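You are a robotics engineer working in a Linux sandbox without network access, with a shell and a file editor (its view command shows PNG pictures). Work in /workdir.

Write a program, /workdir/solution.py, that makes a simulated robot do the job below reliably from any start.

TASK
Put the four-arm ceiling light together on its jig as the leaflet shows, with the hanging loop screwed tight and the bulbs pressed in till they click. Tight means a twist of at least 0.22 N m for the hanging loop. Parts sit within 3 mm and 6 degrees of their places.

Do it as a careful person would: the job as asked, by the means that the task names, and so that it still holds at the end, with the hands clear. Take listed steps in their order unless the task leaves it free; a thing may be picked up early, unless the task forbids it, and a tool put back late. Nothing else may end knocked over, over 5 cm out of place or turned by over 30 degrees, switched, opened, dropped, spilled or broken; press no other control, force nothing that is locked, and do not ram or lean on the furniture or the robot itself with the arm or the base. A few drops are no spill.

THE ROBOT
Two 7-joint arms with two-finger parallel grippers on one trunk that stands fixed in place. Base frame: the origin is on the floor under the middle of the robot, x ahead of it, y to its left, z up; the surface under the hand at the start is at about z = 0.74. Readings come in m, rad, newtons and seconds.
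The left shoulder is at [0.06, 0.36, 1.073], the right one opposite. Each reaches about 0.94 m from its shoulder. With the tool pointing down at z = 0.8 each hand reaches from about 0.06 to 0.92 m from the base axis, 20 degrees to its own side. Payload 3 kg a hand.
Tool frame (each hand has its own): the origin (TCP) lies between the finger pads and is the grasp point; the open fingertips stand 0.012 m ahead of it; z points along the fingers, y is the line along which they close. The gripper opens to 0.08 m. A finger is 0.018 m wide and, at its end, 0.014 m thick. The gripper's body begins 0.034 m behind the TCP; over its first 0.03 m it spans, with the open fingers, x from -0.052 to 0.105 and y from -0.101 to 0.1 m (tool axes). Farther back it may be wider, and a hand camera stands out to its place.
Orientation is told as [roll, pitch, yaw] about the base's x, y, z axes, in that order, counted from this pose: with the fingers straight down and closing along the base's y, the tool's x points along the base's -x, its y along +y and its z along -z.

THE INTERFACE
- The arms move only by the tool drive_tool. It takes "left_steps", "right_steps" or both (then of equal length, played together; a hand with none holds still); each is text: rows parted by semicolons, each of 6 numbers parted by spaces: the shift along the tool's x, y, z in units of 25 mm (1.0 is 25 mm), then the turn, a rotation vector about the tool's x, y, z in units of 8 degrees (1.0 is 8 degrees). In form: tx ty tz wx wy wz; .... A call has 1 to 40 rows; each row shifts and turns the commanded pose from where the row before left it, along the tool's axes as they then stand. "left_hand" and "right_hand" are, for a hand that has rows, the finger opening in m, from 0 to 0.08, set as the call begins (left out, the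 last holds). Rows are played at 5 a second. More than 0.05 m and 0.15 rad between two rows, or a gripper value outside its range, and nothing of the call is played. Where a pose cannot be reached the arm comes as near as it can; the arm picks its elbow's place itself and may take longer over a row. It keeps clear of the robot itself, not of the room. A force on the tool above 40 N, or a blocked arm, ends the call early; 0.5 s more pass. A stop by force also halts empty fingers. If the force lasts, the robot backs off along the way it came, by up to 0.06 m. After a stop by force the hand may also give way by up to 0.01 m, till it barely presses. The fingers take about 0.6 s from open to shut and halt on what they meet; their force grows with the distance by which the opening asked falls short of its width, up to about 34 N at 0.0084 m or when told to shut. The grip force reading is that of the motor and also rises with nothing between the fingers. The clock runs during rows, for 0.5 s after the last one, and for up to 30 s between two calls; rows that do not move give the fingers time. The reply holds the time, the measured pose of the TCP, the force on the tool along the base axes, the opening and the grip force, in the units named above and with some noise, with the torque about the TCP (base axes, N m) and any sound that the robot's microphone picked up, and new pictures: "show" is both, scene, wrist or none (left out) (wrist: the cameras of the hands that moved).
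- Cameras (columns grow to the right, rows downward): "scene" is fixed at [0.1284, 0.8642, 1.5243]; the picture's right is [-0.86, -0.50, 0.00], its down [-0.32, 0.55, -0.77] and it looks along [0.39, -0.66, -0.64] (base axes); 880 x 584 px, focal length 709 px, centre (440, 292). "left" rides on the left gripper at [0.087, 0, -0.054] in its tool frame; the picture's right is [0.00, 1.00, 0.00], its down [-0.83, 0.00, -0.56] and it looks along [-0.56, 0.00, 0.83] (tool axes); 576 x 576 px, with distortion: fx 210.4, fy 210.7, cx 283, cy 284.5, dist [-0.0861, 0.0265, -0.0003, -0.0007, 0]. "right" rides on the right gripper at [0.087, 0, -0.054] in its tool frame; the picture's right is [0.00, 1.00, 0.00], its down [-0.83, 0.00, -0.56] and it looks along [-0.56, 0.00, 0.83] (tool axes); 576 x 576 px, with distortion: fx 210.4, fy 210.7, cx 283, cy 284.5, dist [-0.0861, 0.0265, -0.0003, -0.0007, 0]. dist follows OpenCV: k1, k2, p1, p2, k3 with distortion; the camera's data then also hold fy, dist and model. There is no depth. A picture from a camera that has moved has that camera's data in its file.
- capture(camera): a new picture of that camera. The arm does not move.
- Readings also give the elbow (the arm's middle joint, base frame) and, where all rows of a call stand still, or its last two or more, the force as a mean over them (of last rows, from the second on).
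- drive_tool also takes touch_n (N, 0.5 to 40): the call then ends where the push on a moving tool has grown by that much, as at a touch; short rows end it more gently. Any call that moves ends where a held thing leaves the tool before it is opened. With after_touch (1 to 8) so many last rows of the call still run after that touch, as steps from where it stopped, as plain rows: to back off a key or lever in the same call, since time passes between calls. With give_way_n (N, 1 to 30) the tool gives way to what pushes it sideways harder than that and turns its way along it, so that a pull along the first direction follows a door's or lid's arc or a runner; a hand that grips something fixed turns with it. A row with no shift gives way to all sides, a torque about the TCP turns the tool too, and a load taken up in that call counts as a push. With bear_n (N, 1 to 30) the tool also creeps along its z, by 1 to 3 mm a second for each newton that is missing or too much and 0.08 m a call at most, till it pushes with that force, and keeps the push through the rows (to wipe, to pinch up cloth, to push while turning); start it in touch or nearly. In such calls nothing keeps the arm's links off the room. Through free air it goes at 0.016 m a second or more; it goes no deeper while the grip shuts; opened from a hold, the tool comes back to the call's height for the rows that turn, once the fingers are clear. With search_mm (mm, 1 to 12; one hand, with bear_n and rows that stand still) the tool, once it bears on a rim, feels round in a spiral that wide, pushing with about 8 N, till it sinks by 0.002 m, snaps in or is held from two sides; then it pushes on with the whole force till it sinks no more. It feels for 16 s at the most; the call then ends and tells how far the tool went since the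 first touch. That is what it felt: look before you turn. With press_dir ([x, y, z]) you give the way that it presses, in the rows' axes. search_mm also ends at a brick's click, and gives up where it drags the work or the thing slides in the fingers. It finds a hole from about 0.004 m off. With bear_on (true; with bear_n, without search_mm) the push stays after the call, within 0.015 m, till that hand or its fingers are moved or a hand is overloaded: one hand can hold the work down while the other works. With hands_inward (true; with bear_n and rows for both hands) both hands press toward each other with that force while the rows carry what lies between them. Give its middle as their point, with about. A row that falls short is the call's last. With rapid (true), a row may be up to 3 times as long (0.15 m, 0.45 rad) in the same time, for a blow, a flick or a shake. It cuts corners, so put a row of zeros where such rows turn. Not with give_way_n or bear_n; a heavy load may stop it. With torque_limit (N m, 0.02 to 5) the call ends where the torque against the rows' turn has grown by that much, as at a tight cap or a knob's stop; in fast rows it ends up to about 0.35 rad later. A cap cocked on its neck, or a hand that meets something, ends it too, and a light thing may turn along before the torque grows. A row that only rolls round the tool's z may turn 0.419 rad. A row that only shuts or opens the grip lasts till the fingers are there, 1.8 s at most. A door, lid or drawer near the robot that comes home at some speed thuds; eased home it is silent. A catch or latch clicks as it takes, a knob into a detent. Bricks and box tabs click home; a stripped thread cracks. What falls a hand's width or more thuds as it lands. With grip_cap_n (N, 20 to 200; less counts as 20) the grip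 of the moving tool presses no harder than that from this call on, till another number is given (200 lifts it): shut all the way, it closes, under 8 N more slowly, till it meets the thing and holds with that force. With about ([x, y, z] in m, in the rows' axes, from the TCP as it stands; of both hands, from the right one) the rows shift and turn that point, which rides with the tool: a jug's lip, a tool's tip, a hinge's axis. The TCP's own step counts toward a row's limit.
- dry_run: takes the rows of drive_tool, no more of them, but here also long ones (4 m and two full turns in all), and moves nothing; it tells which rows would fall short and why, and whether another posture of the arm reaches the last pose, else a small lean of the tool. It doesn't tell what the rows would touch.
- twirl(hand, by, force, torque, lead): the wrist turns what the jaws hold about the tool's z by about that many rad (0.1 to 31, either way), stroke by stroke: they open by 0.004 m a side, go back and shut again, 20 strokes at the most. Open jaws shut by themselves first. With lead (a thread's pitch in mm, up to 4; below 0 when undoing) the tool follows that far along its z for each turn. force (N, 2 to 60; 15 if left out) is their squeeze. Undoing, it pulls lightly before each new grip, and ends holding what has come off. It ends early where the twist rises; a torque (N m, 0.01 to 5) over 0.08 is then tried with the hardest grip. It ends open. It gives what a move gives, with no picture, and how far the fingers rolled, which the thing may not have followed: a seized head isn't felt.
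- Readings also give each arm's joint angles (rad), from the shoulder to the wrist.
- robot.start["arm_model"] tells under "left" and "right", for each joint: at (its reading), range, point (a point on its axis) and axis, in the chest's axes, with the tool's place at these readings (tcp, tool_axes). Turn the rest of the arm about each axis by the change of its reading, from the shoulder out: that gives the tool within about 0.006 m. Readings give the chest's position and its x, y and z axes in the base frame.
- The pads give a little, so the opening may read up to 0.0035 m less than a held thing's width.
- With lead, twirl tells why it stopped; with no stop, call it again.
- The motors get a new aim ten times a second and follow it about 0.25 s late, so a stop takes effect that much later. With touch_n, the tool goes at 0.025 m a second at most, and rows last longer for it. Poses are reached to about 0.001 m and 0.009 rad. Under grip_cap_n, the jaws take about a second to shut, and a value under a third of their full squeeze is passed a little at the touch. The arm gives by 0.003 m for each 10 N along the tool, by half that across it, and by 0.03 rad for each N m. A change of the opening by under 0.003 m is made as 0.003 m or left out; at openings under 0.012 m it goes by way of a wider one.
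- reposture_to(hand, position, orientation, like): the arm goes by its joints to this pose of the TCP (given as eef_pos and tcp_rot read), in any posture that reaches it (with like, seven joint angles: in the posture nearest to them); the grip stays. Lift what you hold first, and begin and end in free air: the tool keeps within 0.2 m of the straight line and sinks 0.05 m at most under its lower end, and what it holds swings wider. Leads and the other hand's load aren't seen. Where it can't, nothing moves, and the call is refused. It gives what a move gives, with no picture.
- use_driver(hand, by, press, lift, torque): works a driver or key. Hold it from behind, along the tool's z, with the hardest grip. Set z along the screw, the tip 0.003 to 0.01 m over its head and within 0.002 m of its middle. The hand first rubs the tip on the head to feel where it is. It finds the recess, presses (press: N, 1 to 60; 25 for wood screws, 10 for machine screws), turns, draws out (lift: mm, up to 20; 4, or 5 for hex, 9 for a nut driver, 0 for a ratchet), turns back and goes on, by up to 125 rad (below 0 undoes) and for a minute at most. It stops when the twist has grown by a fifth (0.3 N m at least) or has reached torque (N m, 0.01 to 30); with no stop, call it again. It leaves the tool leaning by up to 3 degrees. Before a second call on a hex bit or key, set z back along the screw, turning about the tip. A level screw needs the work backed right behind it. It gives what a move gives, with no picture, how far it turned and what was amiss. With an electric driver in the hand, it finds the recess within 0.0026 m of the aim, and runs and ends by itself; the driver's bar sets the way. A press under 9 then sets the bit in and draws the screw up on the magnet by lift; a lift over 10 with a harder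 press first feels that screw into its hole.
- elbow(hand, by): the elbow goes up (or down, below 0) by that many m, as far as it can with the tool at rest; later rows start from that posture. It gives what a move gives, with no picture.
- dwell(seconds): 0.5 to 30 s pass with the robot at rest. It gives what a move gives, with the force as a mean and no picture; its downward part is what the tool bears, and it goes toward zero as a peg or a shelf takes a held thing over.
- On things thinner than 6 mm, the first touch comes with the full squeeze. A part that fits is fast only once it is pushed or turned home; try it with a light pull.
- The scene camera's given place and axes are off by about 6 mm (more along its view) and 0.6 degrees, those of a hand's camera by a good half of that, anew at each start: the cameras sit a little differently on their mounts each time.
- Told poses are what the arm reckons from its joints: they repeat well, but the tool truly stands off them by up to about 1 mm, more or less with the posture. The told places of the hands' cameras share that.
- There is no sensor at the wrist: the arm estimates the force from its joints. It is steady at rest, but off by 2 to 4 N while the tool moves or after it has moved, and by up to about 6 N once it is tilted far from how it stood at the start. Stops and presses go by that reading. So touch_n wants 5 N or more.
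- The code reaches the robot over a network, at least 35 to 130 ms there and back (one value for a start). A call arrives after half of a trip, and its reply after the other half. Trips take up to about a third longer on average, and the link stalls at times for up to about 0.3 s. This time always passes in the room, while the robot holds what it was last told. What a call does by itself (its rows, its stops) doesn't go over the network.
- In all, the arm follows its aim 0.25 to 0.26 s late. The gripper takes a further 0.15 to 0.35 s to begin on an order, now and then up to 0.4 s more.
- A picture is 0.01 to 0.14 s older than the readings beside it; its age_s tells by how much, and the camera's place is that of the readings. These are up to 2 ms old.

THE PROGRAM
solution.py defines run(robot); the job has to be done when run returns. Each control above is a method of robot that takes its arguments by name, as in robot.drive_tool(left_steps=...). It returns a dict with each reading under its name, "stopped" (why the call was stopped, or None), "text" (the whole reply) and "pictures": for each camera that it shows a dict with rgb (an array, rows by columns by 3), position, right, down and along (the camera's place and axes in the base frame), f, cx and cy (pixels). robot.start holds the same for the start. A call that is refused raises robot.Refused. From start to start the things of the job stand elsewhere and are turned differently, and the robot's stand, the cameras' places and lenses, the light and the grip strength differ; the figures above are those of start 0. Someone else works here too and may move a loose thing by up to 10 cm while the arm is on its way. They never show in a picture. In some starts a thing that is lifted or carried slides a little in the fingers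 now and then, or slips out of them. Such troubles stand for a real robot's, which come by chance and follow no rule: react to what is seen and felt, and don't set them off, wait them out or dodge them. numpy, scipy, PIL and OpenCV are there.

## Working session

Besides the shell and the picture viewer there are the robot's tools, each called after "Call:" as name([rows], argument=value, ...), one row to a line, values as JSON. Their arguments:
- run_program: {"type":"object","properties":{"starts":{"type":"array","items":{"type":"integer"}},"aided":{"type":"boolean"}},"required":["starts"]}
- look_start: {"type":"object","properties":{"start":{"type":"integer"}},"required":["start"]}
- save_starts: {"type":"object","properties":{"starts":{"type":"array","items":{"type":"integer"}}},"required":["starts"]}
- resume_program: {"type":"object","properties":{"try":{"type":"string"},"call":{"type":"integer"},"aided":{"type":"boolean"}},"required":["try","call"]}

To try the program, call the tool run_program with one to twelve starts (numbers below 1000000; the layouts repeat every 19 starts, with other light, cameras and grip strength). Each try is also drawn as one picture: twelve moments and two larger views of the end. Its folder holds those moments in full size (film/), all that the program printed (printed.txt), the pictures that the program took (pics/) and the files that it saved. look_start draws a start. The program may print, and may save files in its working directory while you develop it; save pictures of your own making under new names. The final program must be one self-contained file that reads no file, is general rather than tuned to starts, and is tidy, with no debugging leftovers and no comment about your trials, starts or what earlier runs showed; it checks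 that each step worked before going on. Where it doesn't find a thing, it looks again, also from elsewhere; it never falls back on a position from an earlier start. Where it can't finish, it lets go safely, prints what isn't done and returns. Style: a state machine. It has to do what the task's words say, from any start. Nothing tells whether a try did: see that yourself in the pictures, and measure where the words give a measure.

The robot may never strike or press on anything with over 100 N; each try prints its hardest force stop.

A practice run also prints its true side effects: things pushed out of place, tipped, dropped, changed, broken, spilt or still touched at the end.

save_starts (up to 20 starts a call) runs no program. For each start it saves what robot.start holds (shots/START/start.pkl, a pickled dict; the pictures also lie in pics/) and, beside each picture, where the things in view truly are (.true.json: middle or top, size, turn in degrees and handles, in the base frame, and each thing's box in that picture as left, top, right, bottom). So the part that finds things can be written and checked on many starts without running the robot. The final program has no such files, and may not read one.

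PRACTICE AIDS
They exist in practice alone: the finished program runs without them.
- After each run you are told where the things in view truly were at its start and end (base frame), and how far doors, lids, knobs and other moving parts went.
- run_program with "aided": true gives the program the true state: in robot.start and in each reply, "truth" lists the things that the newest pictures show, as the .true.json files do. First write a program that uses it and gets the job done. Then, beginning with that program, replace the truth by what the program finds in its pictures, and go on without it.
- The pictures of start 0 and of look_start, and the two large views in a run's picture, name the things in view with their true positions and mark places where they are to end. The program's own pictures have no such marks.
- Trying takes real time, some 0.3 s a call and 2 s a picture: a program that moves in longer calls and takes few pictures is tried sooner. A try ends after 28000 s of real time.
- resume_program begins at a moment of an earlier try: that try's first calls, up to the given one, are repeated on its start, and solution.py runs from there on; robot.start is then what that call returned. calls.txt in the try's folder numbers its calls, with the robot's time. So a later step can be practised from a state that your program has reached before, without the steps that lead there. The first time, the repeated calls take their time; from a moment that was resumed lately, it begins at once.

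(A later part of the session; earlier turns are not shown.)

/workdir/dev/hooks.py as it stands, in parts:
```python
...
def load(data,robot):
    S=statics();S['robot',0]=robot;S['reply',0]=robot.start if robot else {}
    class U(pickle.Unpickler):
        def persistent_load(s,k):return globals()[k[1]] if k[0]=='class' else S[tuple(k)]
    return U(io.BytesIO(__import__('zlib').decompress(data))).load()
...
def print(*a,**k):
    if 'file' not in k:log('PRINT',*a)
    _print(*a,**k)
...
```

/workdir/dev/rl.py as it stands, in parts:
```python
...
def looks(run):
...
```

```bash
cd /workdir; python - <<'E'
import pickle,glob
d='runs/049_start131'
f=open(d+'/looks.pkl','rb');T={}
while True:
    try:r=pickle.load(f)
    except EOFError:break
    T[r['call']]=r['truth']
ks=sorted(T)
print(r.keys())
for k in (ks[0],ks[3],ks[-6],ks[-3],ks[-1]):
    print(k)
    for t in T[k]:print('  ',{a:b for a,b in t.items() if a not in('box',)})
E
ls runs/049_start131; cat dev/acc.py; cat dev/hooks.py | head -120
```

```text
dict_keys(['call', 'side', 'pic', 'tool', 'opening', 'mount', 'truth'])
4
   {'name': 'light arm', 'centre': [0.877, 0.443, 0.777], 'size': [0.114, 0.026, 0.075], 'yaw': 174.0, 'tilt': 0, 'foot_top_z': [0.74, 0.815]}
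   {'name': 'glass dish', 'centre': [0.552, 0.037, 0.747], 'size': [0.058, 0.058, 0.014], 'yaw': 57.0, 'tilt': 0, 'foot_top_z': [0.74, 0.754]}
   {'name': 'candle tube', 'centre': [0.498, 0.306, 0.76], 'size': [0.024, 0.024, 0.041], 'yaw': -173.0, 'tilt': 0, 'foot_top_z': [0.74, 0.781]}
   {'name': 'light arm', 'centre': [0.636, 0.266, 0.777], 'size': [0.114, 0.026, 0.075], 'yaw': -68.0, 'tilt': 0, 'foot_top_z': [0.74, 0.815]}
   {'name': 'glass dish', 'centre': [0.938, -0.278, 0.747], 'size': [0.058, 0.058, 0.014], 'yaw': -35.0, 'tilt': 0, 'foot_top_z': [0.74, 0.754]}
   {'name': 'candle tube', 'centre': [0.474, -0.001, 0.76], 'size': [0.024, 0.024, 0.041], 'yaw': 121.0, 'tilt': 0, 'foot_top_z': [0.74, 0.781]}
   {'name': 'light arm', 'centre': [0.75, 0.408, 0.777], 'size': [0.114, 0.026, 0.075], 'yaw': 121.0, 'tilt': 0, 'foot_top_z': [0.74, 0.815]}
   {'name': 'glass dish', 'centre': [0.663, -0.122, 0.747], 'size': [0.058, 0.058, 0.014], 'yaw': 109.0, 'tilt': 0, 'foot_top_z': [0.74, 0.754]}
   {'name': 'candle tube', 'centre': [0.69, 0.023, 0.76], 'size': [0.024, 0.024, 0.041], 'yaw': -106.0, 'tilt': 0, 'foot_top_z': [0.74, 0.781]}
   {'name': 'light arm', 'centre': [0.574, 0.501, 0.777], 'size': [0.114, 0.026, 0.075], 'yaw': -169.0, 'tilt': 0, 'foot_top_z': [0.74, 0.815]}
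   {'name': 'glass dish', 'centre': [0.569, -0.355, 0.747], 'size': [0.058, 0.058, 0.014], 'yaw': -170.0, 'tilt': 0, 'foot_top_z': [0.74, 0.754]}
   {'name': 'candle tube', 'centre': [0.671, -0.044, 0.76], 'size': [0.024, 0.024, 0.041], 'yaw': 66.0, 'tilt': 0, 'foot_top_z': [0.74, 0.781]}
   {'name': 'brass column', 'centre': [0.861, 0.539, 0.783], 'size': [0.076, 0.076, 0.085], 'yaw': -142.0, 'tilt': 0, 'foot_top_z': [0.74, 0.825]}
   {'name': 'candle bulb', 'centre': [0.468, -0.161, 0.752], 'size': [0.025, 0.025, 0.056], 'yaw': -9.0, 'tilt': 94, 'foot_top_z': [0.735, 0.769]}
   {'name': 'candle bulb', 'centre': [0.666, -0.316, 0.752], 'size': [0.025, 0.025, 0.056], 'yaw': 8.0, 'tilt': 94, 'foot_top_z': [0.735, 0.769]}
   {'name': 'candle bulb', 'centre': [0.858, -0.194, 0.752], 'size': [0.025, 0.025, 0.056], 'yaw': -55.0, 'tilt': 94, 'foot_top_z': [0.735, 0.769]}
10
   {'name': 'light arm', 'centre': [0.877, 0.443, 0.777], 'size': [0.114, 0.026, 0.075], 'yaw': 174.0, 'tilt': 0, 'foot_top_z': [0.74, 0.815]}
   {'name': 'glass dish', 'centre': [0.552, 0.037, 0.747], 'size': [0.058, 0.058, 0.014], 'yaw': 57.0, 'tilt': 0, 'foot_top_z': [0.74, 0.754]}
   {'name': 'candle tube', 'centre': [0.498, 0.306, 0.76], 'size': [0.024, 0.024, 0.041], 'yaw': -173.0, 'tilt': 0, 'foot_top_z': [0.74, 0.781]}
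   {'name': 'light arm', 'centre': [0.636, 0.266, 0.777], 'size': [0.114, 0.026, 0.075], 'yaw': -68.0, 'tilt': 0, 'foot_top_z': [0.74, 0.815]}
   {'name': 'glass dish', 'centre': [0.938, -0.278, 0.747], 'size': [0.058, 0.058, 0.014], 'yaw': -35.0, 'tilt': 0, 'foot_top_z': [0.74, 0.754]}
   {'name': 'candle tube', 'centre': [0.474, -0.001, 0.76], 'size': [0.024, 0.024, 0.041], 'yaw': 121.0, 'tilt': 0, 'foot_top_z': [0.74, 0.781]}
   {'name': 'light arm', 'centre': [0.75, 0.408, 0.777], 'size': [0.114, 0.026, 0.075], 'yaw': 121.0, 'tilt': 0, 'foot_top_z': [0.74, 0.815]}
   {'name': 'glass dish', 'centre': [0.663, -0.122, 0.747], 'size': [0.058, 0.058, 0.014], 'yaw': 109.0, 'tilt': 0, 'foot_top_z': [0.74, 0.754]}
   {'name': 'candle tube', 'centre': [0.69, 0.023, 0.76], 'size': [0.024, 0.024, 0.041], 'yaw': -106.0, 'tilt': 0, 'foot_top_z': [0.74, 0.781]}
   {'name': 'light arm', 'centre': [0.574, 0.501, 0.777], 'size': [0.114, 0.026, 0.075], 'yaw': -169.0, 'tilt': 0, 'foot_top_z': [0.74, 0.815]}
   {'name': 'glass dish', 'centre': [0.569, -0.355, 0.747], 'size': [0.058, 0.058, 0.014], 'yaw': -170.0, 'tilt': 0, 'foot_top_z': [0.74, 0.754]}
   {'name': 'candle tube', 'centre': [0.671, -0.044, 0.76], 'size': [0.024, 0.024, 0.041], 'yaw': 66.0, 'tilt': 0, 'foot_top_z': [0.74, 0.781]}
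   {'name': 'brass column', 'centre': [0.861, 0.539, 0.783], 'size': [0.076, 0.076, 0.085], 'yaw': -142.0, 'tilt': 0, 'foot_top_z': [0.74, 0.825]}
   {'name': 'candle bulb', 'centre': [0.468, -0.161, 0.752], 'size': [0.025, 0.025, 0.056], 'yaw': -9.0, 'tilt': 94, 'foot_top_z': [0.735, 0.769]}
   {'name': 'candle bulb', 'centre': [0.666, -0.316, 0.752], 'size': [0.025, 0.025, 0.056], 'yaw': 8.0, 'tilt': 94, 'foot_top_z': [0.735, 0.769]}
   {'name': 'candle bulb', 'centre': [0.858, -0.194, 0.752], 'size': [0.025, 0.025, 0.056], 'yaw': -55.0, 'tilt': 94, 'foot_top_z': [0.735, 0.769]}
564
   {'name': 'light arm', 'centre': [0.649, 0.081, 0.812], 'size': [0.114, 0.026, 0.075], 'yaw': -136.0, 'tilt': 0, 'foot_top_z': [0.775, 0.85]}
   {'name': 'glass dish', 'centre': [0.618, 0.05, 0.811], 'size': [0.058, 0.058, 0.014], 'yaw': 102.0, 'tilt': 0, 'foot_top_z': [0.804, 0.818]}
   {'name': 'candle tube', 'centre': [0.781, 0.048, 0.829], 'size': [0.024, 0.024, 0.041], 'yaw': 8.0, 'tilt': 0, 'foot_top_z': [0.808, 0.849]}
   {'name': 'light arm', 'centre': [0.749, 0.08, 0.812], 'size': [0.114, 0.026, 0.075], 'yaw': -46.0, 'tilt': 0, 'foot_top_z': [0.775, 0.85]}
   {'name': 'glass dish', 'centre': [0.78, 0.048, 0.811], 'size': [0.058, 0.058, 0.014], 'yaw': 40.0, 'tilt': 0, 'foot_top_z': [0.804, 0.818]}
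   {'name': 'candle tube', 'centre': [0.62, 0.214, 0.829], 'size': [0.024, 0.024, 0.041], 'yaw': -105.0, 'tilt': 0, 'foot_top_z': [0.808, 0.849]}
   {'name': 'light arm', 'centre': [0.751, 0.18, 0.812], 'size': [0.114, 0.026, 0.075], 'yaw': 44.0, 'tilt': 0, 'foot_top_z': [0.775, 0.85]}
   {'name': 'glass dish', 'centre': [0.782, 0.211, 0.811], 'size': [0.058, 0.058, 0.014], 'yaw': 64.0, 'tilt': 0, 'foot_top_z': [0.804, 0.818]}
   {'name': 'candle tube', 'centre': [0.618, 0.05, 0.829], 'size': [0.024, 0.024, 0.041], 'yaw': -91.0, 'tilt': 0, 'foot_top_z': [0.808, 0.849]}
   {'name': 'light arm', 'centre': [0.651, 0.181, 0.812], 'size': [0.114, 0.026, 0.075], 'yaw': 133.0, 'tilt': 0, 'foot_top_z': [0.775, 0.85]}
   {'name': 'glass dish', 'centre': [0.621, 0.214, 0.811], 'size': [0.058, 0.058, 0.014], 'yaw': -80.0, 'tilt': 0, 'foot_top_z': [0.804, 0.818]}
   {'name': 'candle tube', 'centre': [0.782, 0.21, 0.829], 'size': [0.024, 0.024, 0.041], 'yaw': 81.0, 'tilt': 0, 'foot_top_z': [0.808, 0.849]}
   {'name': 'brass column', 'centre': [0.7, 0.131, 0.841], 'size': [0.076, 0.076, 0.085], 'yaw': 35.0, 'tilt': 0, 'foot_top_z': [0.799, 0.884]}
   {'name': 'candle bulb', 'centre': [0.621, 0.213, 0.868], 'size': [0.025, 0.025, 0.056], 'yaw': 61.0, 'tilt': 0, 'foot_top_z': [0.84, 0.896]}
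   {'name': 'candle bulb', 'centre': [0.618, 0.05, 0.868], 'size': [0.025, 0.025, 0.056], 'yaw': -75.0, 'tilt': 0, 'foot_top_z': [0.84, 0.896]}
   {'name': 'candle bulb', 'centre': [0.78, 0.048, 0.868], 'size': [0.025, 0.025, 0.056], 'yaw': -120.0, 'tilt': 0, 'foot_top_z': [0.84, 0.896]}
570
   {'name': 'light arm', 'centre': [0.649, 0.081, 0.812], 'size': [0.114, 0.026, 0.075], 'yaw': -136.0, 'tilt': 0, 'foot_top_z': [0.775, 0.85]}
   {'name': 'glass dish', 'centre': [0.618, 0.05, 0.811], 'size': [0.058, 0.058, 0.014], 'yaw': 102.0, 'tilt': 0, 'foot_top_z': [0.804, 0.818]}
   {'name': 'candle tube', 'centre': [0.781, 0.048, 0.829], 'size': [0.024, 0.024, 0.041], 'yaw': 8.0, 'tilt': 0, 'foot_top_z': [0.808, 0.849]}
   {'name': 'light arm', 'centre': [0.749, 0.08, 0.812], 'size': [0.114, 0.026, 0.075], 'yaw': -46.0, 'tilt': 0, 'foot_top_z': [0.775, 0.85]}
   {'name': 'glass dish', 'centre': [0.78, 0.048, 0.811], 'size': [0.058, 0.058, 0.014], 'yaw': 40.0, 'tilt': 0, 'foot_top_z': [0.804, 0.818]}
   {'name': 'candle tube', 'centre': [0.62, 0.214, 0.829], 'size': [0.024, 0.024, 0.041], 'yaw': -105.0, 'tilt': 0, 'foot_top_z': [0.808, 0.849]}
   {'name': 'light arm', 'centre': [0.751, 0.18, 0.812], 'size': [0.114, 0.026, 0.075], 'yaw': 44.0, 'tilt': 0, 'foot_top_z': [0.775, 0.85]}
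   {'name': 'glass dish', 'centre': [0.782, 0.211, 0.811], 'size': [0.058, 0.058, 0.014], 'yaw': 64.0, 'tilt': 0, 'foot_top_z': [0.804, 0.818]}
   {'name': 'candle tube', 'centre': [0.618, 0.05, 0.829], 'size': [0.024, 0.024, 0.041], 'yaw': -91.0, 'tilt': 0, 'foot_top_z': [0.808, 0.849]}
   {'name': 'light arm', 'centre': [0.651, 0.181, 0.812], 'size': [0.114, 0.026, 0.075], 'yaw': 133.0, 'tilt': 0, 'foot_top_z': [0.775, 0.85]}
   {'name': 'glass dish', 'centre': [0.621, 0.214, 0.811], 'size': [0.058, 0.058, 0.014], 'yaw': -80.0, 'tilt': 0, 'foot_top_z': [0.804, 0.818]}
   {'name': 'candle tube', 'centre': [0.782, 0.21, 0.829], 'size': [0.024, 0.024, 0.041], 'yaw': 81.0, 'tilt': 0, 'foot_top_z': [0.808, 0.849]}
   {'name': 'brass column', 'centre': [0.7, 0.131, 0.841], 'size': [0.076, 0.076, 0.085], 'yaw': 35.0, 'tilt': 0, 'foot_top_z': [0.799, 0.884]}
   {'name': 'candle bulb', 'centre': [0.621, 0.213, 0.868], 'size': [0.025, 0.025, 0.056], 'yaw': 61.0, 'tilt': 0, 'foot_top_z': [0.84, 0.896]}
   {'name': 'candle bulb', 'centre': [0.618, 0.05, 0.868], 'size': [0.025, 0.025, 0.056], 'yaw': -75.0, 'tilt': 0, 'foot_top_z': [0.84, 0.896]}
   {'name': 'candle bulb', 'centre': [0.78, 0.048, 0.868], 'size': [0.025, 0.025, 0.056], 'yaw': -120.0, 'tilt': 0, 'foot_top_z': [0.84, 0.896]}
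575
   {'name': 'light arm', 'centre': [0.649, 0.081, 0.812], 'size': [0.114, 0.026, 0.075], 'yaw': -136.0, 'tilt': 0, 'foot_top_z': [0.775, 0.85]}
   {'name': 'glass dish', 'centre': [0.618, 0.05, 0.811], 'size': [0.058, 0.058, 0.014], 'yaw': 102.0, 'tilt': 0, 'foot_top_z': [0.804, 0.818]}
   {'name': 'candle tube', 'centre': [0.781, 0.048, 0.829], 'size': [0.024, 0.024, 0.041], 'yaw': 8.0, 'tilt': 0, 'foot_top_z': [0.808, 0.849]}
   {'name': 'light arm', 'centre': [0.749, 0.08, 0.812], 'size': [0.114, 0.026, 0.075], 'yaw': -46.0, 'tilt': 0, 'foot_top_z': [0.775, 0.85]}
   {'name': 'glass dish', 'centre': [0.78, 0.048, 0.811], 'size': [0.058, 0.058, 0.014], 'yaw': 40.0, 'tilt': 0, 'foot_top_z': [0.804, 0.818]}
   {'name': 'candle tube', 'centre': [0.62, 0.214, 0.829], 'size': [0.024, 0.024, 0.041], 'yaw': -105.0, 'tilt': 0, 'foot_top_z': [0.808, 0.849]}
   {'name': 'light arm', 'centre': [0.751, 0.18, 0.812], 'size': [0.114, 0.026, 0.075], 'yaw': 44.0, 'tilt': 0, 'foot_top_z': [0.775, 0.85]}
   {'name': 'glass dish', 'centre': [0.782, 0.211, 0.811], 'size': [0.058, 0.058, 0.014], 'yaw': 64.0, 'tilt': 0, 'foot_top_z': [0.804, 0.818]}
   {'name': 'candle tube', 'centre': [0.618, 0.05, 0.829], 'size': [0.024, 0.024, 0.041], 'yaw': -91.0, 'tilt': 0, 'foot_top_z': [0.808, 0.849]}
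   {'name': 'light arm', 'centre': [0.651, 0.181, 0.812], 'size': [0.114, 0.026, 0.075], 'yaw': 133.0, 'tilt': 0, 'foot_top_z': [0.775, 0.85]}
   {'name': 'glass dish', 'centre': [0.621, 0.214, 0.811], 'size': [0.058, 0.058, 0.014], 'yaw': -80.0, 'tilt': 0, 'foot_top_z': [0.804, 0.818]}
   {'name': 'candle tube', 'centre': [0.782, 0.21, 0.829], 'size': [0.024, 0.024, 0.041], 'yaw': 81.0, 'tilt': 0, 'foot_top_z': [0.808, 0.849]}
   {'name': 'brass column', 'centre': [0.7, 0.131, 0.841], 'size': [0.076, 0.076, 0.085], 'yaw': 35.0, 'tilt': 0, 'foot_top_z': [0.799, 0.884]}
   {'name': 'candle bulb', 'centre': [0.621, 0.213, 0.868], 'size': [0.025, 0.025, 0.056], 'yaw': 61.0, 'tilt': 0, 'foot_top_z': [0.84, 0.896]}
   {'name': 'candle bulb', 'centre': [0.618, 0.05, 0.868], 'size': [0.025, 0.025, 0.056], 'yaw': -75.0, 'tilt': 0, 'foot_top_z': [0.84, 0.896]}
   {'name': 'candle bulb', 'centre': [0.78, 0.048, 0.868], 'size': [0.025, 0.025, 0.056], 'yaw': -120.0, 'tilt': 0, 'foot_top_z': [0.84, 0.896]}
calls.txt
ck
film
film.png
log.txt
looks.pkl
moves.txt
pics
printed.txt
solution.py
import sys,glob,pickle,numpy as np,math
np.set_printoptions(precision=1,suppress=True,linewidth=200)
def final(d):
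    f=open(d+'/looks.pkl','rb');T={};
    while True:
        try:r=pickle.load(f)
        except EOFError:break
        if r['truth']:last=r
        T[r['call']]=r['truth']
    out=[]
    for c in sorted(T)[-5:]:
        for t in T[c]:
            out=[o for o in out if not(o['name']==t['name'] and np.linalg.norm(np.subtract(o['centre'],t['centre']))<.02)]+[t]
    return out
for a in sys.argv[1:]:
  for d in sorted(glob.glob(f'/workdir/runs/{a}*')):
    try:T=final(d)
    except Exception as e:continue
    arms=[t for t in T if 'arm' in t['name'] and t['centre'][2]>.8];col=[t for t in T if 'column' in t['name'] and t['centre'][2]>.8]
    if len(arms)<4 or not col:continue
    hub=np.array(col[0]['centre'][:2]);ang=[math.atan2(*(np.array(t['centre'][:2])-hub)[::-1]) for t in arms]
    yaw=np.angle(np.mean(np.exp(4j*np.array(ang))))/4
    S=np.array([hub+.115*np.array([math.cos(yaw+k*math.pi/2),math.sin(yaw+k*math.pi/2)]) for k in range(4)])
    s=d.split('/')[-1]
    for k in ('dish','tube','bulb'):
        P=[t for t in T if k in t['name'] and t['centre'][2]>.8]
        s+=f"  {k} {np.array([np.linalg.norm(S-t['centre'][:2],axis=1).min()*1e3 for t in P])} tilt {max([t['tilt'] for t in P]+[0])}"
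    print(s)
# ---- dev hooks: logging and checkpoints (not part of the final program)
import pickle,os,time,io,traceback,resource
np.set_printoptions(precision=1,suppress=True,linewidth=220)
DEV=dict(call=0,t=0.0,truth=[],job=None,f=None,t0=time.time(),looks={})
SHAPES=dict(JIG=JIG,RACK=RACK,SLEEVE=SLEEVE,ARM=ARM,COLUMN=COLUMN,LOOP=LOOP,DISH=DISH,TUBE=TUBE,BULB=BULB)
SN={v:k for k,v in SHAPES.items()}
def log(*a):
    if DEV['f'] is None:DEV['f']=open('log.txt','a')
    print(f"[{DEV['call']:4d} {DEV['t']:6.0f}]",*a,file=DEV['f'],flush=True)
def statics():
    S={('shape',k):v for k,v in SHAPES.items()}
    S.update({('rest',i):r for i,r in enumerate(RESTS)});S.update({('up',SN[k]):r for k,r in UPRIGHT.items()})
    S.update({('tum',SN[k]):r for k,r in TUMBLED.items()})
    S.update({('state',s.name):s for s in State})
    return S
def dump(obj,robot):
    ids={id(v):k for k,v in statics().items()};ids[id(robot)]=('robot',0)
    class P(pickle.Pickler):
        def persistent_id(s,o):
            if isinstance(o,type) and globals().get(o.__name__) is o:return ('class',o.__name__)
            if isinstance(o,dict) and 'pictures' in o:return ('reply',0)
            return ids.get(id(o))
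    b=io.BytesIO();P(b,2).dump(obj);return __import__('zlib').compress(b.getvalue(),1)
def load(data,robot):
    S=statics();S['robot',0]=robot;S['reply',0]=robot.start if robot else {}
    class U(pickle.Unpickler):
        def persistent_load(s,k):return globals()[k[1]] if k[0]=='class' else S[tuple(k)]
    return U(io.BytesIO(__import__('zlib').decompress(data))).load()
class Spy:
    def __init__(s,robot):s._r=robot;s.start=robot.start;s.Refused=robot.Refused
    def __getattr__(s,name):
        def call(**k):
            try:r=getattr(s._r,name)(**k)
            except s.Refused as e:
                log('REFUSED',name,e);raise
            DEV['call']+=1;DEV['t']=r['time']
            if r.get('pictures'):DEV['truth']=r.get('truth',[])
            extra=[l for l in r['text'].split('\n') if l and not l.startswith(('stops so','left_','right_','time','chest','left joints','right joints','picture'))]
            side=k.get('hand') or ('left' if 'left_steps' in k else 'right')
            opts={a:(np.round(b,4).tolist() if not isinstance(b,str) else b) for a,b in k.items() if not a.endswith('_steps')}
            n=len(k.get(side+'_steps','').split(';'))
            with open('moves.txt','a') as f:
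                print(f"[{DEV['call']:4d} {DEV['t']:6.1f}]",name[:5],side[0],n,opts,'->',np.array(r[side+'_eef_pos'])*1e3,np.degrees(r[side+'_tcp_rot']),'F',np.array(r.get(side+'_mean force',r[side+'_wrist_force'])),'T',r[side+'_torque'],'w',round(r[side+'_width']*1e3,1),'q',r[side+'_joint angles'],extra or '',file=f)
            if extra and not any('as much as was asked' in e for e in extra):log('   !',[e[:150] for e in extra])
            return r
        return call
def true_centre(shape,place):
    return apply(place,{ARM:np.array([-.04375,0,.0375]),BULB:Z*.028,COLUMN:Z*.0425,DISH:Z*.007,TUBE:Z*.0205}.get(shape,shape.middle))
def vs_truth(shape,place):
    key={ARM:'arm',BULB:'bulb',COLUMN:'column',DISH:'dish',TUBE:'tube',LOOP:'loop'}.get(shape)
    c=true_centre(shape,place);T=[t for t in DEV['truth'] if key and key in t['name']]
    if not T:return ''
    t=min(T,key=lambda t:np.linalg.norm(t['centre']-c))
    s=f"ERR {(c-t['centre'])*1e3} tilt {math.degrees(angle_between(place[:3,2],Z)):.1f}/{t['tilt']}"
    if shape is ARM:s+=f" dyaw {math.degrees(wrap(heading(place[:3,0])-t['yaw']*DEG)):.1f}"
    return s
def wrapm(cls,name,after):
    f=getattr(cls,name)
    def g(s,*a,**k):
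        r=f(s,*a,**k);after(s,r,*a,**k);return r
    setattr(cls,name,g)
def _look(h,v):
    R=v.told[:3,:3]
    with open('looks.pkl','ab') as f:
        pickle.dump(dict(call=DEV['call'],side=h.side,pic=dict(position=v.told[:3,3],right=R[:,0],down=R[:,1],along=R[:,2],f=v.focal[0],fy=v.focal[1],cx=v.centre[0],cy=v.centre[1],dist=v.lens),tool=v.tool,opening=v.opening,mount=h.mount,truth=DEV['truth']),f)
wrapm(Hand,'look',_look)
_settle=Hand.settle
def settle(h):
    e=(h.tool-h.aim)[:3,3]*1e3;r=np.degrees(turn_vector(h.tool[:3,:3]@h.aim[:3,:3].T))
    log('    settle',e,r)
    _settle(h)
Hand.settle=settle
wrapm(Job,'tighten',lambda j,r:log('  NOTE tight',j.bench.loop_seat.fast,'idle',j.idle_twist))
wrapm(Bench,'support',lambda b,r,t,*a,**k:log('    support',SN[t.shape],t.middle*1e3,None if r is None else round(r,2),vs_truth(t.shape,t.place)))
_measure=measure
def measure(shape,place,views,ways,*a,**k):
    r=_measure(shape,place,views,ways,*a,**k);DEV['last']=(r[1],(r[0]-place)[:3,3]*1e3,np.degrees(turn_vector(r[0][:3,:3]@place[:3,:3].T)))
    return r
def last():return 'sup %.2f moved %s %s'%DEV['last']
def _held(j,r,v):
    DEV['last']=(Outline(j.move.thing.shape,j.hold,[v],[(JIG,j.bench.jig.place)],True).support(),*DEV['last'][1:])
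    log('    hold',r,last(),vs_truth(j.move.thing.shape,v.tool@j.hold))
wrapm(Job,'measure_hold',_held)
wrapm(Job,'measure_seat',lambda j,r,seat,*a:log('    seat',last(),None if r is None else r[:3,3]*1e3))
wrapm(Hand,'lower',lambda h,r,tool,*a,**k:log('    lower gap %.1f'%(r*1e3),'xy',(h.tool-tool)[:2,3]*1e3,'F',h.force,'stop' if h.stopped else ''))
wrapm(Hand,'grip',lambda h,r,o:o==0 and log('    grip w %.1f'%(h.width*1e3)))
wrapm(Job,'follow_route',lambda j,r,h,end,*a,**k:r or log('    ROUTE FAILED',h.side,end[:3,3]*1e3,h.stopped))
def describe(m):
    if m.thing is None:return 'no move'
    g=m.grip
    if isinstance(g,Drag):return f'{m.hand.side} {SN[m.thing.shape]} {m.thing.middle*1e3} cost {m.cost:.1f} DRAG z {m.tool[2,:3].round(2).tolist()} by {(m.goal-m.thing.place)[:2,3]*1e3}'
    if isinstance(g,Pinch):return f'{m.hand.side} {SN[m.thing.shape]} {m.thing.middle*1e3} cost {m.cost:.1f} PINCH {g.point*1e3} z {m.tool[2,:3].round(2).tolist()} -> ASIDE {m.goal[:3,3]*1e3} {m.goal[2,2]:.2f} {m.taker and m.taker.side}'
    return f"{m.hand.side} {SN[m.thing.shape]} {m.thing.middle*1e3} cost {m.cost:.1f} along {g.point[2]*1e3:.0f} aside {g.aside*1e3:.0f} skew {g.skew/DEG:.0f} pitch {g.pitch/DEG:.0f} open {g.opening*1e3:.0f} yaw {yaw_of(m.tool)/DEG:.0f} -> {'SEAT' if m.seat else 'ASIDE'} {m.goal[:3,3]*1e3}"
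def dev_step(job,state,robot):
    DEV['job']=job
    os.makedirs('ck',exist_ok=True)
    if DEV['call']!=DEV.get('ckcall'):
        DEV['ckcall']=DEV['call'];open(f"ck/{DEV['call']}_{DEV['t']:.1f}.ck",'wb').write(dump((job,state,DEV['call']),robot))
    c=time.process_time();log(state.name)
    return c
def _wrap_state(name):
    f=getattr(Job,name)
    def g(job):
        c=dev_step(job,State[name.upper()],DEV['robot']);DEV['state']=name
        if name=='choose' and (DEV['t']>FAULT.get('until',1e9) or FAULT.get('arms') and job.bench.seats[0].part or FAULT.get('arms') and len(job.bench.open_seats(ARM))<4):return State.DONE
        try:r=f(job)
        except Exception:
            log(traceback.format_exc());raise
        if name=='inspect':log('  INSPECTED')
        if name=='choose' and r is State.APPROACH:log('  MOVE',describe(job.move),'cpu %.1f'%(time.process_time()-c))
        if name in('survey','search') and job.bench:log('  missing',{SN[k]:v for k,v in job.bench.missing().items()},'cal',len(job.calibrated),'cpu %.1f'%(time.process_time()-c))
        if name in('survey',) and job.bench:
            for t in job.bench.things:log('     ',SN[t.shape],t.middle*1e3,'%.2f'%t.score,'tilt %.0f'%math.degrees(angle_between(t.place[:3,2],Z)))
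        return r
    setattr(Job,name,g)
for _s in State:
    if _s is not State.DONE:_wrap_state(_s.name.lower())
FAULT=eval(open('/workdir/dev/faults.txt').read())
_drive=Hand.drive
def drive(h,path,stride=0.04,swing=0.13,**k):
```

```bash
cd /workdir; sed -n 120,200p dev/hooks.py; grep -n "MOVE.*BULB.*SEAT\|PRESS\|RELEASE" runs/049_start131/log.txt | tail -14; cat dev/lg.sh; cat start0/pics/000_scene.json | head -30; ls shots | head -3; ls shots/1/pics; python -c "
import json;print(json.load(open('shots/1/pics/000_scene.true.json')))" | cut -c1-1500
```

```text
def drive(h,path,stride=0.04,swing=0.13,**k):
    job=DEV['job']
    if job.hold is not None and h is job.move.hand and stride==0.022 and DEV.get('state')=='carry' and DEV.get('rolled') is not job.move:
        DEV['rolled']=job.move;rng=DEV.setdefault('rng',np.random.default_rng(int(abs(job.bench.jig.place[:2,3].sum())*1e6)+FAULT.get('seed',0)))
        name=SN[job.move.thing.shape];n=DEV.setdefault('drops',collections.Counter())
        poses=stepped([h.aim,*path],stride,swing)
        if rng.random()<FAULT.get(name,0) and n[name]<2 and len(poses)>8:
            n[name]+=1;m=rng.integers(2,min(len(poses)-4,16 if rng.random()<FAULT.get("early",.75) else 999))
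            if not _drive(h,poses[1:m],stride=0.023,swing=0.135):return False
            _drive(h,poses[m:m+3],stride=0.023,swing=0.135,opening=h.width+0.02)
            _drive(h,[],rest=2);_drive(h,[],rest=3,opening=0)
            log('PRINT injected drop',name,h.tool[:3,3]*1e3)
            h.stopped='the held thing left the tool';return False
    return _drive(h,path,stride,swing,**k)
Hand.drive=drive
_lu=Job.line_up
def line_up(j):
    tool=_lu(j);m=j.move
    if tool is not None and FAULT.get('miss') and m.thing.shape is ARM:
        n=DEV.setdefault('miss',{}).setdefault(id(m.seat),[len(DEV['miss']),0]);n[1]+=1
        off,times=FAULT['miss'][n[0]%len(FAULT['miss'])]
        if n[1]<=times:
            d=m.goal[:3,:3]@np.array([*off,0])*MM;tool=shifted(tool,d);log('PRINT injected miss',off)
            m.hand.drive([shifted(m.hand.aim,d)],stride=0.004)
    if tool is not None and FAULT.get('offs') and m.thing.shape is not ARM:
        n=DEV.setdefault('offs',collections.Counter());n[id(m.seat)]+=1
        rng=DEV.setdefault('rng2',np.random.default_rng(int(abs(j.bench.jig.place[:2,3].sum())*1e6)))
        if n[id(m.seat)]<=1 and rng.random()<(1 if m.thing.shape in (COLUMN,LOOP) else .6):
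            d=level(rng.random()*7)*rng.uniform(*FAULT['offs'])*MM;tool=shifted(tool,d);log('PRINT injected off',SN[m.thing.shape],d*1e3)
            m.hand.drive([shifted(m.hand.aim,d)],stride=0.004)
    return tool
Job.line_up=line_up
_hl=Job.hangs_level
def hangs_level(j):
    r=_hl(j);log('    level',r)
    if not r and FAULT.get('blind',0)>DEV.get('blind',0):DEV['blind']=DEV.get('blind',0)+1;log('PRINT injected blind');return True
    return r
Job.hangs_level=hangs_level
wrapm(Bench,'hook_out',lambda b,r,t,v:r and log('NOTE hook out',vs_truth(ARM,t.place)))
_push=Job.push_for_click
def push(j,hand,seat):
    if FAULT.get('nopress') and j.hold is not None and j.counts[State.PRESS]%2:
        seat.fast=hand.heard_click;log('PRINT injected no press',seat.fast);return
    _push(j,hand,seat);log('    click',seat.fast,hand.force)
Job.push_for_click=push
_ft=find_tumbled
def find_tumbled(views,shape,*a):
    c=time.process_time();t=_ft(views,shape,*a);log('NOTE tumbled',SN[shape],len(views),t and (t.middle*1e3,round(t.score,2),vs_truth(shape,t.place)),'cpu %.0f'%(time.process_time()-c));return t
_find=find
def find(views,wanted,low,high,known=()):
    r=_find(views,wanted,low,high,known)
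    for t in r[1][:4]:log('    hint',SN[t.shape],t.middle*1e3,round(t.score,2))
    for t in r[0] if len(known)>1 else []:log('NOTE found',SN[t.shape],t.middle*1e3,round(t.score,2),vs_truth(t.shape,t.place))
    return r
_print=print
def print(*a,**k):
    if 'file' not in k:log('PRINT',*a)
    _print(*a,**k)
def run(robot):
    cv2.setNumThreads(1);robot=DEV['robot']=Spy(robot);DEV['t']=robot.start['time']
    if robot.start['time']>0:
        import glob
        folder=open('/workdir/dev/resume.txt').read().split()[0]
        f,=glob.glob(f"/workdir/runs/{folder}*/ck/*_{robot.start['time']:.1f}.ck")
        job,state,DEV['call']=load(open(f,'rb').read(),robot)
        robot.start['arm_model']=pickle.load(open('/workdir/shots/0/start.pkl','rb'))['arm_model']
        for k,v in Job(robot).__dict__.items():job.__dict__.setdefault(k,v)
        job.bench.open_to_the_end=set(job.bench.open_to_the_end);job.bench.__dict__.setdefault('hints',[]);job.move and job.move.__dict__.setdefault('missed',None)
        for t in job.bench.things:
            if t.rest in TUMBLED.values():t.place=right_way_up(t.shape,t.place)
        job.run(state)
    else:Job(robot).run()
    log('END real %.0f cpu %.0f mem %d'%(time.time()-DEV['t0'],time.process_time(),resource.getrusage(0).ru_maxrss/1024))
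434:[ 408   1242] RELEASE
457:[ 425   1291] RELEASE
462:[ 428   1294]   MOVE left BULB [ 468.3 -160.3  752. ] cost 0.4 along 29 aside 0 skew 0 pitch 35 open 39 yaw -83 -> SEAT [619.  212.  839.5] cpu 0.1
480:[ 443   1343] PRESS
483:[ 447   1348] RELEASE
502:[ 464   1393]   MOVE left BULB [ 520.6 -159.7  752.4] cost 0.5 along 29 aside 0 skew 0 pitch 35 open 39 yaw 29 -> SEAT [781.6 212.1 839.5] cpu 0.2
520:[ 478   1436] PRESS
523:[ 483   1442] RELEASE
542:[ 504   1513]   MOVE right BULB [ 621.2 -179.   752.3] cost 0.3 along 29 aside 0 skew 0 pitch 45 open 39 yaw -240 -> SEAT [619.2  49.4 839.5] cpu 0.1
560:[ 518   1550] PRESS
563:[ 523   1556] RELEASE
582:[ 540   1598]   MOVE right BULB [ 559.8 -100.8  752.4] cost 0.5 along 29 aside 0 skew 0 pitch 45 open 39 yaw -30 -> SEAT [781.8  49.5 839.5] cpu 0.2
600:[ 555   1637] PRESS
603:[ 561   1644] RELEASE
# usage: lg.sh RUN FROM TO  (log)   |  lg.sh RUN FROM TO m (moves)
if [ -z "$4" ]; then awk -v a=$2 -v b=$3 '{c=substr($0,2,4)+0} c>=a&&c<=b' /workdir/runs/$1/log.txt | sed -e 's/  */ /g' | cut -c1-165
else awk -v a=$2 -v b=$3 '{c=substr($0,2,4)+0} c>=a&&c<=b' /workdir/runs/$1/moves.txt | sed -e 's/ q \[[^]]*\]//; s/  */ /g; s/; the commanded.*//; s/stopped in row/STOP/; s/the force on the tool changed by as much as was asked/touch/; s/drive //' | cut -c1-200; fi
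{"position": [0.1284, 0.8642, 1.5243], "right": [-0.864, -0.5034, 0.0], "down": [-0.3229, 0.5541, -0.7673], "along": [0.3863, -0.6629, -0.6413], "f": 709.0, "cx": 440.0, "cy": 292.0, "age_s": 0.08}0
1
10
000_left.json
000_left.png
000_left.true.json
000_right.json
000_right.png
000_right.true.json
000_scene.json
000_scene.png
000_scene.true.json
{'time_s': 0.0, 'things': [{'name': 'light arm', 'centre': [0.659, 0.405, 0.777], 'size': [0.114, 0.026, 0.075], 'yaw': -70.0, 'tilt': 0, 'foot_top_z': [0.74, 0.815], 'box': [313, 208, 343, 232]}, {'name': 'glass dish', 'centre': [0.874, -0.3, 0.747], 'size': [0.058, 0.058, 0.014], 'yaw': 152.0, 'tilt': 0, 'foot_top_z': [0.74, 0.754], 'box': [565, 379, 600, 407]}, {'name': 'candle tube', 'centre': [0.525, -0.041, 0.76], 'size': [0.024, 0.024, 0.041], 'yaw': -148.0, 'tilt': 0, 'foot_top_z': [0.74, 0.781], 'box': [326, 338, 341, 364]}, {'name': 'light arm', 'centre': [0.493, 0.126, 0.777], 'size': [0.114, 0.026, 0.075], 'yaw': 60.0, 'tilt': 0, 'foot_top_z': [0.74, 0.815], 'box': [279, 263, 302, 330]}, {'name': 'glass dish', 'centre': [0.61, 0.012, 0.747], 'size': [0.058, 0.058, 0.014], 'yaw': -150.0, 'tilt': 0, 'foot_top_z': [0.74, 0.754], 'box': [353, 314, 384, 338]}, {'name': 'candle tube', 'centre': [0.634, -0.076, 0.76], 'size': [0.024, 0.024, 0.041], 'yaw': 45.0, 'tilt': 0, 'foot_top_z': [0.74, 0.781], 'box': [392, 333, 406, 359]}, {'name': 'light arm', 'centre': [0.808, 0.076, 0.777], 'size': [0.114, 0.026, 0.075], 'yaw': 87.0, 'tilt': 0, 'foot_top_z': [0.74, 0.815], 'box': [437, 241, 465, 302]}, {'name': 'glass dish', 'centre': [0.694, -0.074, 0.747], 'size': [0.058, 0.058, 0.014], 'yaw': -88.0, 'tilt': 0, 'foot_top_z': [0.74, 0.754], 'box': [414, 329, 445, 354]}, {'name': 'candle tube', 'centre': [0.821, -0.46, 0.76], 'size':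 [0.024, 0.024, 0.041], 'yaw': 125.0, 'tilt':
```

```bash
cd /workdir; sh dev/lg.sh 049_start131 436 450 m; sh dev/lg.sh 049_start131 436 450; sh dev/lg.sh 049_start131 472 485 m;  sh dev/lg.sh 049_start131 512 525 m; sh dev/lg.sh 049_start131 549 563 m
```

```text
[ 436 1325.6] l 40 {} -> [508.8 40.3 912.1] [-35. -8. -98.9] F [ 1.9 -0.4 -0.9] T [-0.02, 0.11, -0.01] w 22.9 
[ 437 1334.2] l 40 {} -> [614.3 214.4 901.4] [ -2.5 -56.7 -103.1] F [ 0.3 -0.3 -2.3] T [-0.34, -0.04, 0.1] w 22.9 
[ 438 1335.2] l 2 {} -> [620.4 216.4 897.3] [ -0.6 -57.3 -104.2] F [ 1.4 -0.3 -2.6] T [-0.36, -0.01, -0.04] w 22.9 
[ 439 1336.2] l 2 {'show': 'wrist'} -> [620.3 216.3 897.4] [ -0.6 -57.3 -104.2] F [ 1.2 -0.3 -2.6] T [-0.36, -0.01, -0.04] w 22.9 
[ 440 1338.5] l 8 {'touch_n': 7} -> [620.8 216. 884.9] [ -0.5 -58.1 -104.3] F [ 0.8 0.4 -2.9] T [-0.39, 0.09, 0.02] w 22.9 
[ 441 1339.5] l 2 {'show': 'wrist'} -> [620.8 216.1 884.9] [ -0.5 -58. -104.3] F [ 0.8 0.6 -2.8] T [-0.4, 0.08, 0.04] w 22.9 
[ 442 1341.0] l 4 {'touch_n': 7} -> [621.5 217.6 881.9] [ -0.9 -59.2 -104.1] F [ 1.3 -0.7 -3.3] T [-0.44, 0.04, -0.07] w 22.9 
[ 443 1343.1] l 9 {'touch_n': 7} -> [621.6 217.2 868.9] [ -1. -59.2 -104. ] F [ 0.9 -1.5 -1.3] T [-0.43, 0.1, -0.07] w 22.9 ["STOP 7 (left hand): touch
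[ 444 1344.3] l 3 {} -> [621.8 217.3 868.6] [ -1. -59.3 -104. ] F [-0.6 -1.1 3.4] T [-0.41, 0.15, -0.06] w 22.9 
[ 445 1345.5] l 3 {} -> [621.6 217.5 868.4] [ -0.8 -59.4 -104.2] F [ 1.2 -2.1 8.6] T [-0.47, 0.12, -0.06] w 22.9 
[ 446 1346.7] l 3 {} -> [621.6 217.3 867.6] [ -1.1 -59.3 -103.9] F [-2.3 -0.8 12.1] T [-0.39, 0.25, -0.02] w 22.9 ['heard: snap']
[ 447 1347.7] l 2 {} -> [621.8 217.3 867.6] [ -1.4 -59.2 -103.7] F [-1.3 -2.1 -2.4] T [-0.39, 0.22, -0.03] w 22.9 
[ 448 1348.7] l 1 {'left_hand': 0.0379} -> [622. 217.9 867.2] [ -0.6 -59.5 -104.4] F [ 0.4 -1. -2.2] T [-0.32, -0.01, -0.01] w 37.8 
[ 449 1350.1] l 4 {} -> [621.6 217.8 912.1] [ -0.6 -59.5 -104.4] F [ 1.3 0. -2.7] T [-0.32, 0.11, -0.18] w 37.8 
[ 450 1351.1] l 2 {'show': 'wrist'} -> [621.6 217.5 912. ] [ -0.6 -59.5 -104.4] F [ 1. -0. -2.6] T [-0.31, 0.09, -0.16] w 37.8 
[ 438 1335] INSERT
[ 439 1336] settle [0.3 0.5 0.6] [0.2 0.1 0.2]
[ 439 1336] hold True sup 0.34 moved [-0.1 0.7 -0.5] [-0.1 0.9 0. ] ERR [ 0.9 -0.8 -0. ] tilt 1.1/2
[ 439 1336] seat sup 0.46 moved [ 1.6 0.5 -0.3] [ 0. 0. -0.3] [620.6 212.5 839.2]
[ 440 1338] lower gap -0.1 xy [-0.2 -0.6] F [ 0.8 0.4 -2.9] 
[ 441 1340] settle [-0.2 -0.5 -0.1] [ 0.4 -0.1 -0. ]
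[ 441 1340] hold True sup 0.40 moved [-0.1 0.6 -0.1] [-0.5 0.8 0. ] ERR [ 0.7 -0.4 -0.4] tilt 1.2/2
[ 441 1340] seat sup 0.54 moved [ 2.2 0.9 -0.1] [ 0. 0. -0.5] [621.2 212.9 839.4]
[ 442 1341] lower gap -0.2 xy [0.2 0.2] F [ 1.3 -0.7 -3.3] 
[ 443 1343] lower gap 5.3 xy [ 0.3 -0.2] F [ 0.9 -1.5 -1.3] stop
[ 443 1343] PRESS
[ 446 1347] ! ['heard: snap']
[ 447 1348] click True [-1.3 -2.1 -2.4]
[ 447 1348] RELEASE
[ 450 1351] settle [ 0. 0.2 -0.6] [-0.2 -0.2 -0.1]
[ 450 1351] seat sup 0.45 moved [ 1.1 1. -0.2] [ 0. 0. -0.3] [620.1 213. 839.3]
[ 450 1351] support BULB [621.7 213.2 868.1] 0.62 ERR [ 0.7 0.2 -1. ] tilt 1.0/0
[ 450 1351] CHOOSE
[ 450 1351] MOVE left BULB [751.1 -75.5 752.3] cost 1.2 along 29 aside 0 skew 0 pitch 35 open 39 yaw -150 -> ASIDE [ 494.8 -174.5 753.7] cpu 2.1
[ 450 1351] APPROACH
[ 472 1422.2] l 40 {} -> [582.7 252.5 851.3] [-48.7 -22.1 -4.5] F [ 0.1 -0.8 -2. ] T [-0.16, -0.16, 0.08] w 22.9 
[ 473 1428.1] l 27 {} -> [779.7 215.5 895.8] [ 0. -58. -59.6] F [ 1. 0.7 -0.1] T [-0.07, 0.01, 0.06] w 22.9 
[ 474 1429.1] l 2 {'show': 'wrist'} -> [779.8 215.7 895.7] [ 0. -57.9 -59.5] F [ 1. 0.4 -0.1] T [-0.07, 0.02, 0.05] w 22.9 
[ 475 1431.3] l 7 {'touch_n': 7} -> [779.4 214.9 885. ] [ 0.2 -58.9 -59.7] F [ 0. 0.2 -1.8] T [-0.25, -0.09, -0.01] w 22.9 
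[ 476 1432.3] l 2 {'show': 'wrist'} -> [779.4 215. 885.1] [ 0.2 -58.9 -59.8] F [ 0.1 0.2 -1.8] T [-0.23, -0.08, -0.01] w 22.9 
[ 477 1434.1] l 5 {'touch_n': 7} -> [779.7 215.2 881.5] [ -0.6 -59.5 -59. ] F [-0.4 -0.1 -0.2] T [-0.18, -0.05, 0.11] w 22.9 
[ 478 1436.5] l 9 {'touch_n': 7} -> [779.8 214.7 868.3] [ -0.2 -59.6 -59.4] F [-0.1 -0.8 0.5] T [-0.26, -0.18, 0.14] w 22.9 ["STOP 9 (left hand): touch
[ 479 1437.7] l 3 {} -> [779.8 214.8 868.2] [ 0. -59.6 -59.5] F [-0.8 -1.1 3.9] T [-0.24, -0.16, 0.14] w 22.9 
[ 480 1438.9] l 3 {} -> [779.9 214.8 868. ] [ 0.1 -59.7 -59.6] F [-1.3 -1.2 8. ] T [-0.26, -0.16, 0.13] w 22.9 
[ 481 1440.0] l 3 {} -> [780.1 214.9 867.9] [ 0.2 -59.8 -59.7] F [-1.8 -1.4 12. ] T [-0.3, -0.15, 0.14] w 22.9 
[ 482 1441.2] l 3 {} -> [780.4 214.8 867. ] [ 0.5 -59.9 -60. ] F [-2.2 -1.9 14.1] T [-0.28, -0.17, 0.15] w 22.9 ['heard: snap']
[ 483 1442.2] l 2 {} -> [780.3 214.7 867. ] [ 0.8 -59.8 -60.3] F [-0.4 -1. 2. ] T [-0.19, -0.2, 0.14] w 22.9 
[ 484 1443.4] l 1 {'left_hand': 0.0379} -> [781.4 215.1 866.8] [ 0.8 -59.8 -60.3] F [-0.6 -0.4 -0.8] T [-0.28, -0.16, 0.03] w 37.8 
[ 485 1444.8] l 4 {} -> [780.7 214.8 911.8] [ 0.8 -59.8 -60.2] F [ 0.3 0.6 -1. ] T [-0.25, -0.27, -0.17] w 37.8 
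[ 512 1541.7] r 6 {} -> [621.8 44.2 898.1] [ 0.4 -48. 119.3] F [-0.3 0.9 -0.2] T [-0.25, -0.4, -0.22] w 22.9 
[ 513 1542.7] r 2 {'show': 'wrist'} -> [621.7 44.2 898. ] [ 0.4 -48. 119.3] F [-0.3 0.8 -0.3] T [-0.26, -0.4, -0.21] w 22.9 
[ 514 1543.6] r 1 {} -> [619.9 45.5 897.9] [ 0.5 -48.2 119.3] F [-0.7 1.3 1.4] T [-0.37, -0.52, -0.26] w 22.9 
[ 515 1545.8] r 8 {'touch_n': 7} -> [619.3 45.9 885.2] [ 0.6 -48.5 119.2] F [-0.3 0. 1.1] T [-0.17, -0.41, 0.0] w 22.9 
[ 516 1546.8] r 2 {'show': 'wrist'} -> [619.4 45.8 885.3] [ 0.6 -48.5 119.2] F [-0.4 -0. 1.1] T [-0.17, -0.39, 0.01] w 22.9 
[ 517 1548.4] r 4 {'touch_n': 7} -> [619.9 45.2 881.4] [ 0.6 -48.5 119.2] F [-1.7 1.1 -0.2] T [-0.11, -0.49, -0.09] w 22.9 
[ 518 1550.5] r 9 {'touch_n': 7} -> [619.7 45.3 869.2] [ 0.6 -48.5 119.2] F [-0.5 1.4 1.3] T [-0.23, -0.54, 0.02] w 22.9 ["STOP 8 (right hand): touch
[ 519 1551.7] r 3 {} -> [619.8 45.2 869. ] [ 0.5 -48.6 119.3] F [-1.2 1.2 4.7] T [-0.18, -0.52, 0.05] w 22.9 
[ 520 1552.9] r 3 {} -> [619.8 45. 868.8] [ 0.3 -48.7 119.4] F [0. 2.9 9.4] T [-0.23, -0.49, 0.07] w 22.9 
[ 521 1554.1] r 3 {} -> [620.2 45.1 868.7] [ 0.4 -48.7 119.3] F [-2. 0.8 14. ] T [-0.22, -0.37, 0.09] w 22.9 
[ 522 1555.3] r 3 {} -> [620.1 44.9 867.8] [ 0.1 -48.8 119.5] F [-1. 0.3 17. ] T [-0.3, -0.43, 0.14] w 22.9 ['heard: snap']
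[ 523 1556.2] r 2 {} -> [620.1 44.8 867.9] [ 0. -48.8 119.6] F [0.4 1.7 1.6] T [-0.28, -0.46, 0.11] w 22.9 
[ 524 1557.7] r 1 {'right_hand': 0.0379} -> [620.1 44.8 867.9] [ 0. -48.8 119.6] F [0.7 2. 0.6] T [-0.35, -0.42, 0.11] w 37.8 
[ 525 1559.0] r 4 {} -> [619.8 45.2 912.7] [ 0. -48.8 119.6] F [-1.5 0. 1.5] T [-0.38, -0.4, -0.28] w 37.8 
[ 549 1627.8] r 6 {} -> [780.7 45.1 897.7] [ -0.4 -47.7 75.3] F [-0.6 2. 2.5] T [-0.44, -0.19, -0.17] w 22.6 
[ 550 1628.8] r 2 {'show': 'wrist'} -> [780.6 45.1 897.6] [ -0.3 -47.7 75.2] F [-0.5 2.1 2.5] T [-0.42, -0.16, -0.18] w 22.6 
[ 551 1629.8] r 1 {} -> [779.3 43.6 897.6] [ -0.3 -47.7 75.3] F [0. 0.9 3.2] T [-0.36, -0.13, -0.1] w 22.6 
[ 552 1631.9] r 8 {'touch_n': 7} -> [779.6 43.6 883.1] [ -0.3 -47.7 75.2] F [-1.1 2.1 2. ] T [-0.22, -0.13, -0.16] w 22.6 
[ 553 1632.9] r 2 {'show': 'wrist'} -> [779.6 43.6 883.4] [ -0.3 -47.7 75.3] F [-1.2 2.1 1.9] T [-0.19, -0.15, -0.15] w 22.6 
[ 554 1634.5] r 4 {'touch_n': 7} -> [777.8 43.3 880.6] [ -0.7 -48.1 75.6] F [-0.5 2.4 1.4] T [-0.24, -0.19, -0.14] w 22.6 
[ 555 1636.9] r 9 {'touch_n': 7} -> [778.1 43.4 867.6] [ -1. -48.4 75.8] F [0. 0.8 3.3] T [-0.27, -0.16, -0.17] w 22.6 ["STOP 9 (right hand): touch
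[ 556 1638.1] r 3 {} -> [778.2 43.5 867.5] [ -1. -48.5 75.8] F [-0.3 1.2 6.1] T [-0.23, -0.15, -0.13] w 22.6 
[ 557 1639.3] r 3 {} -> [778.4 43.5 867.4] [ -1.1 -48.6 75.9] F [-0.9 1.1 9.6] T [-0.2, -0.14, -0.12] w 22.6 
[ 558 1640.5] r 3 {} -> [778.8 43.8 867.2] [ -1.2 -48.6 75.9] F [-1.6 1.1 12.9] T [-0.19, -0.14, -0.15] w 22.6 
[ 559 1641.7] r 3 {} -> [779.2 43.8 867.1] [ -1.2 -48.7 75.9] F [-2.8 0.9 16.4] T [-0.21, -0.1, -0.13] w 22.6 
[ 560 1642.8] r 3 {} -> [778.8 43.4 865.9] [ -1.2 -48.9 75.9] F [-2.5 1.9 17.8] T [-0.02, -0.08, -0.05] w 22.6 ['heard: snap']
[ 561 1644.0] r 3 {} -> [778.5 43.2 866. ] [ -1.4 -49. 76.1] F [0.8 1.9 3.9] T [0.02, -0.1, -0.11] w 22.6 
[ 562 1645.2] r 1 {'right_hand': 0.0376} -> [779. 43.8 865.1] [ -1.4 -49. 76.1] F [-0.4 0.8 3.1] T [-0.2, -0.35, -0.25] w 37.8 
[ 563 1646.6] r 4 {} -> [779.2 43.3 910.7] [ -1.4 -49. 76.1] F [-1.5 0.9 1. ] T [-0.26, -0.59, -0.29] w 37.8 
```

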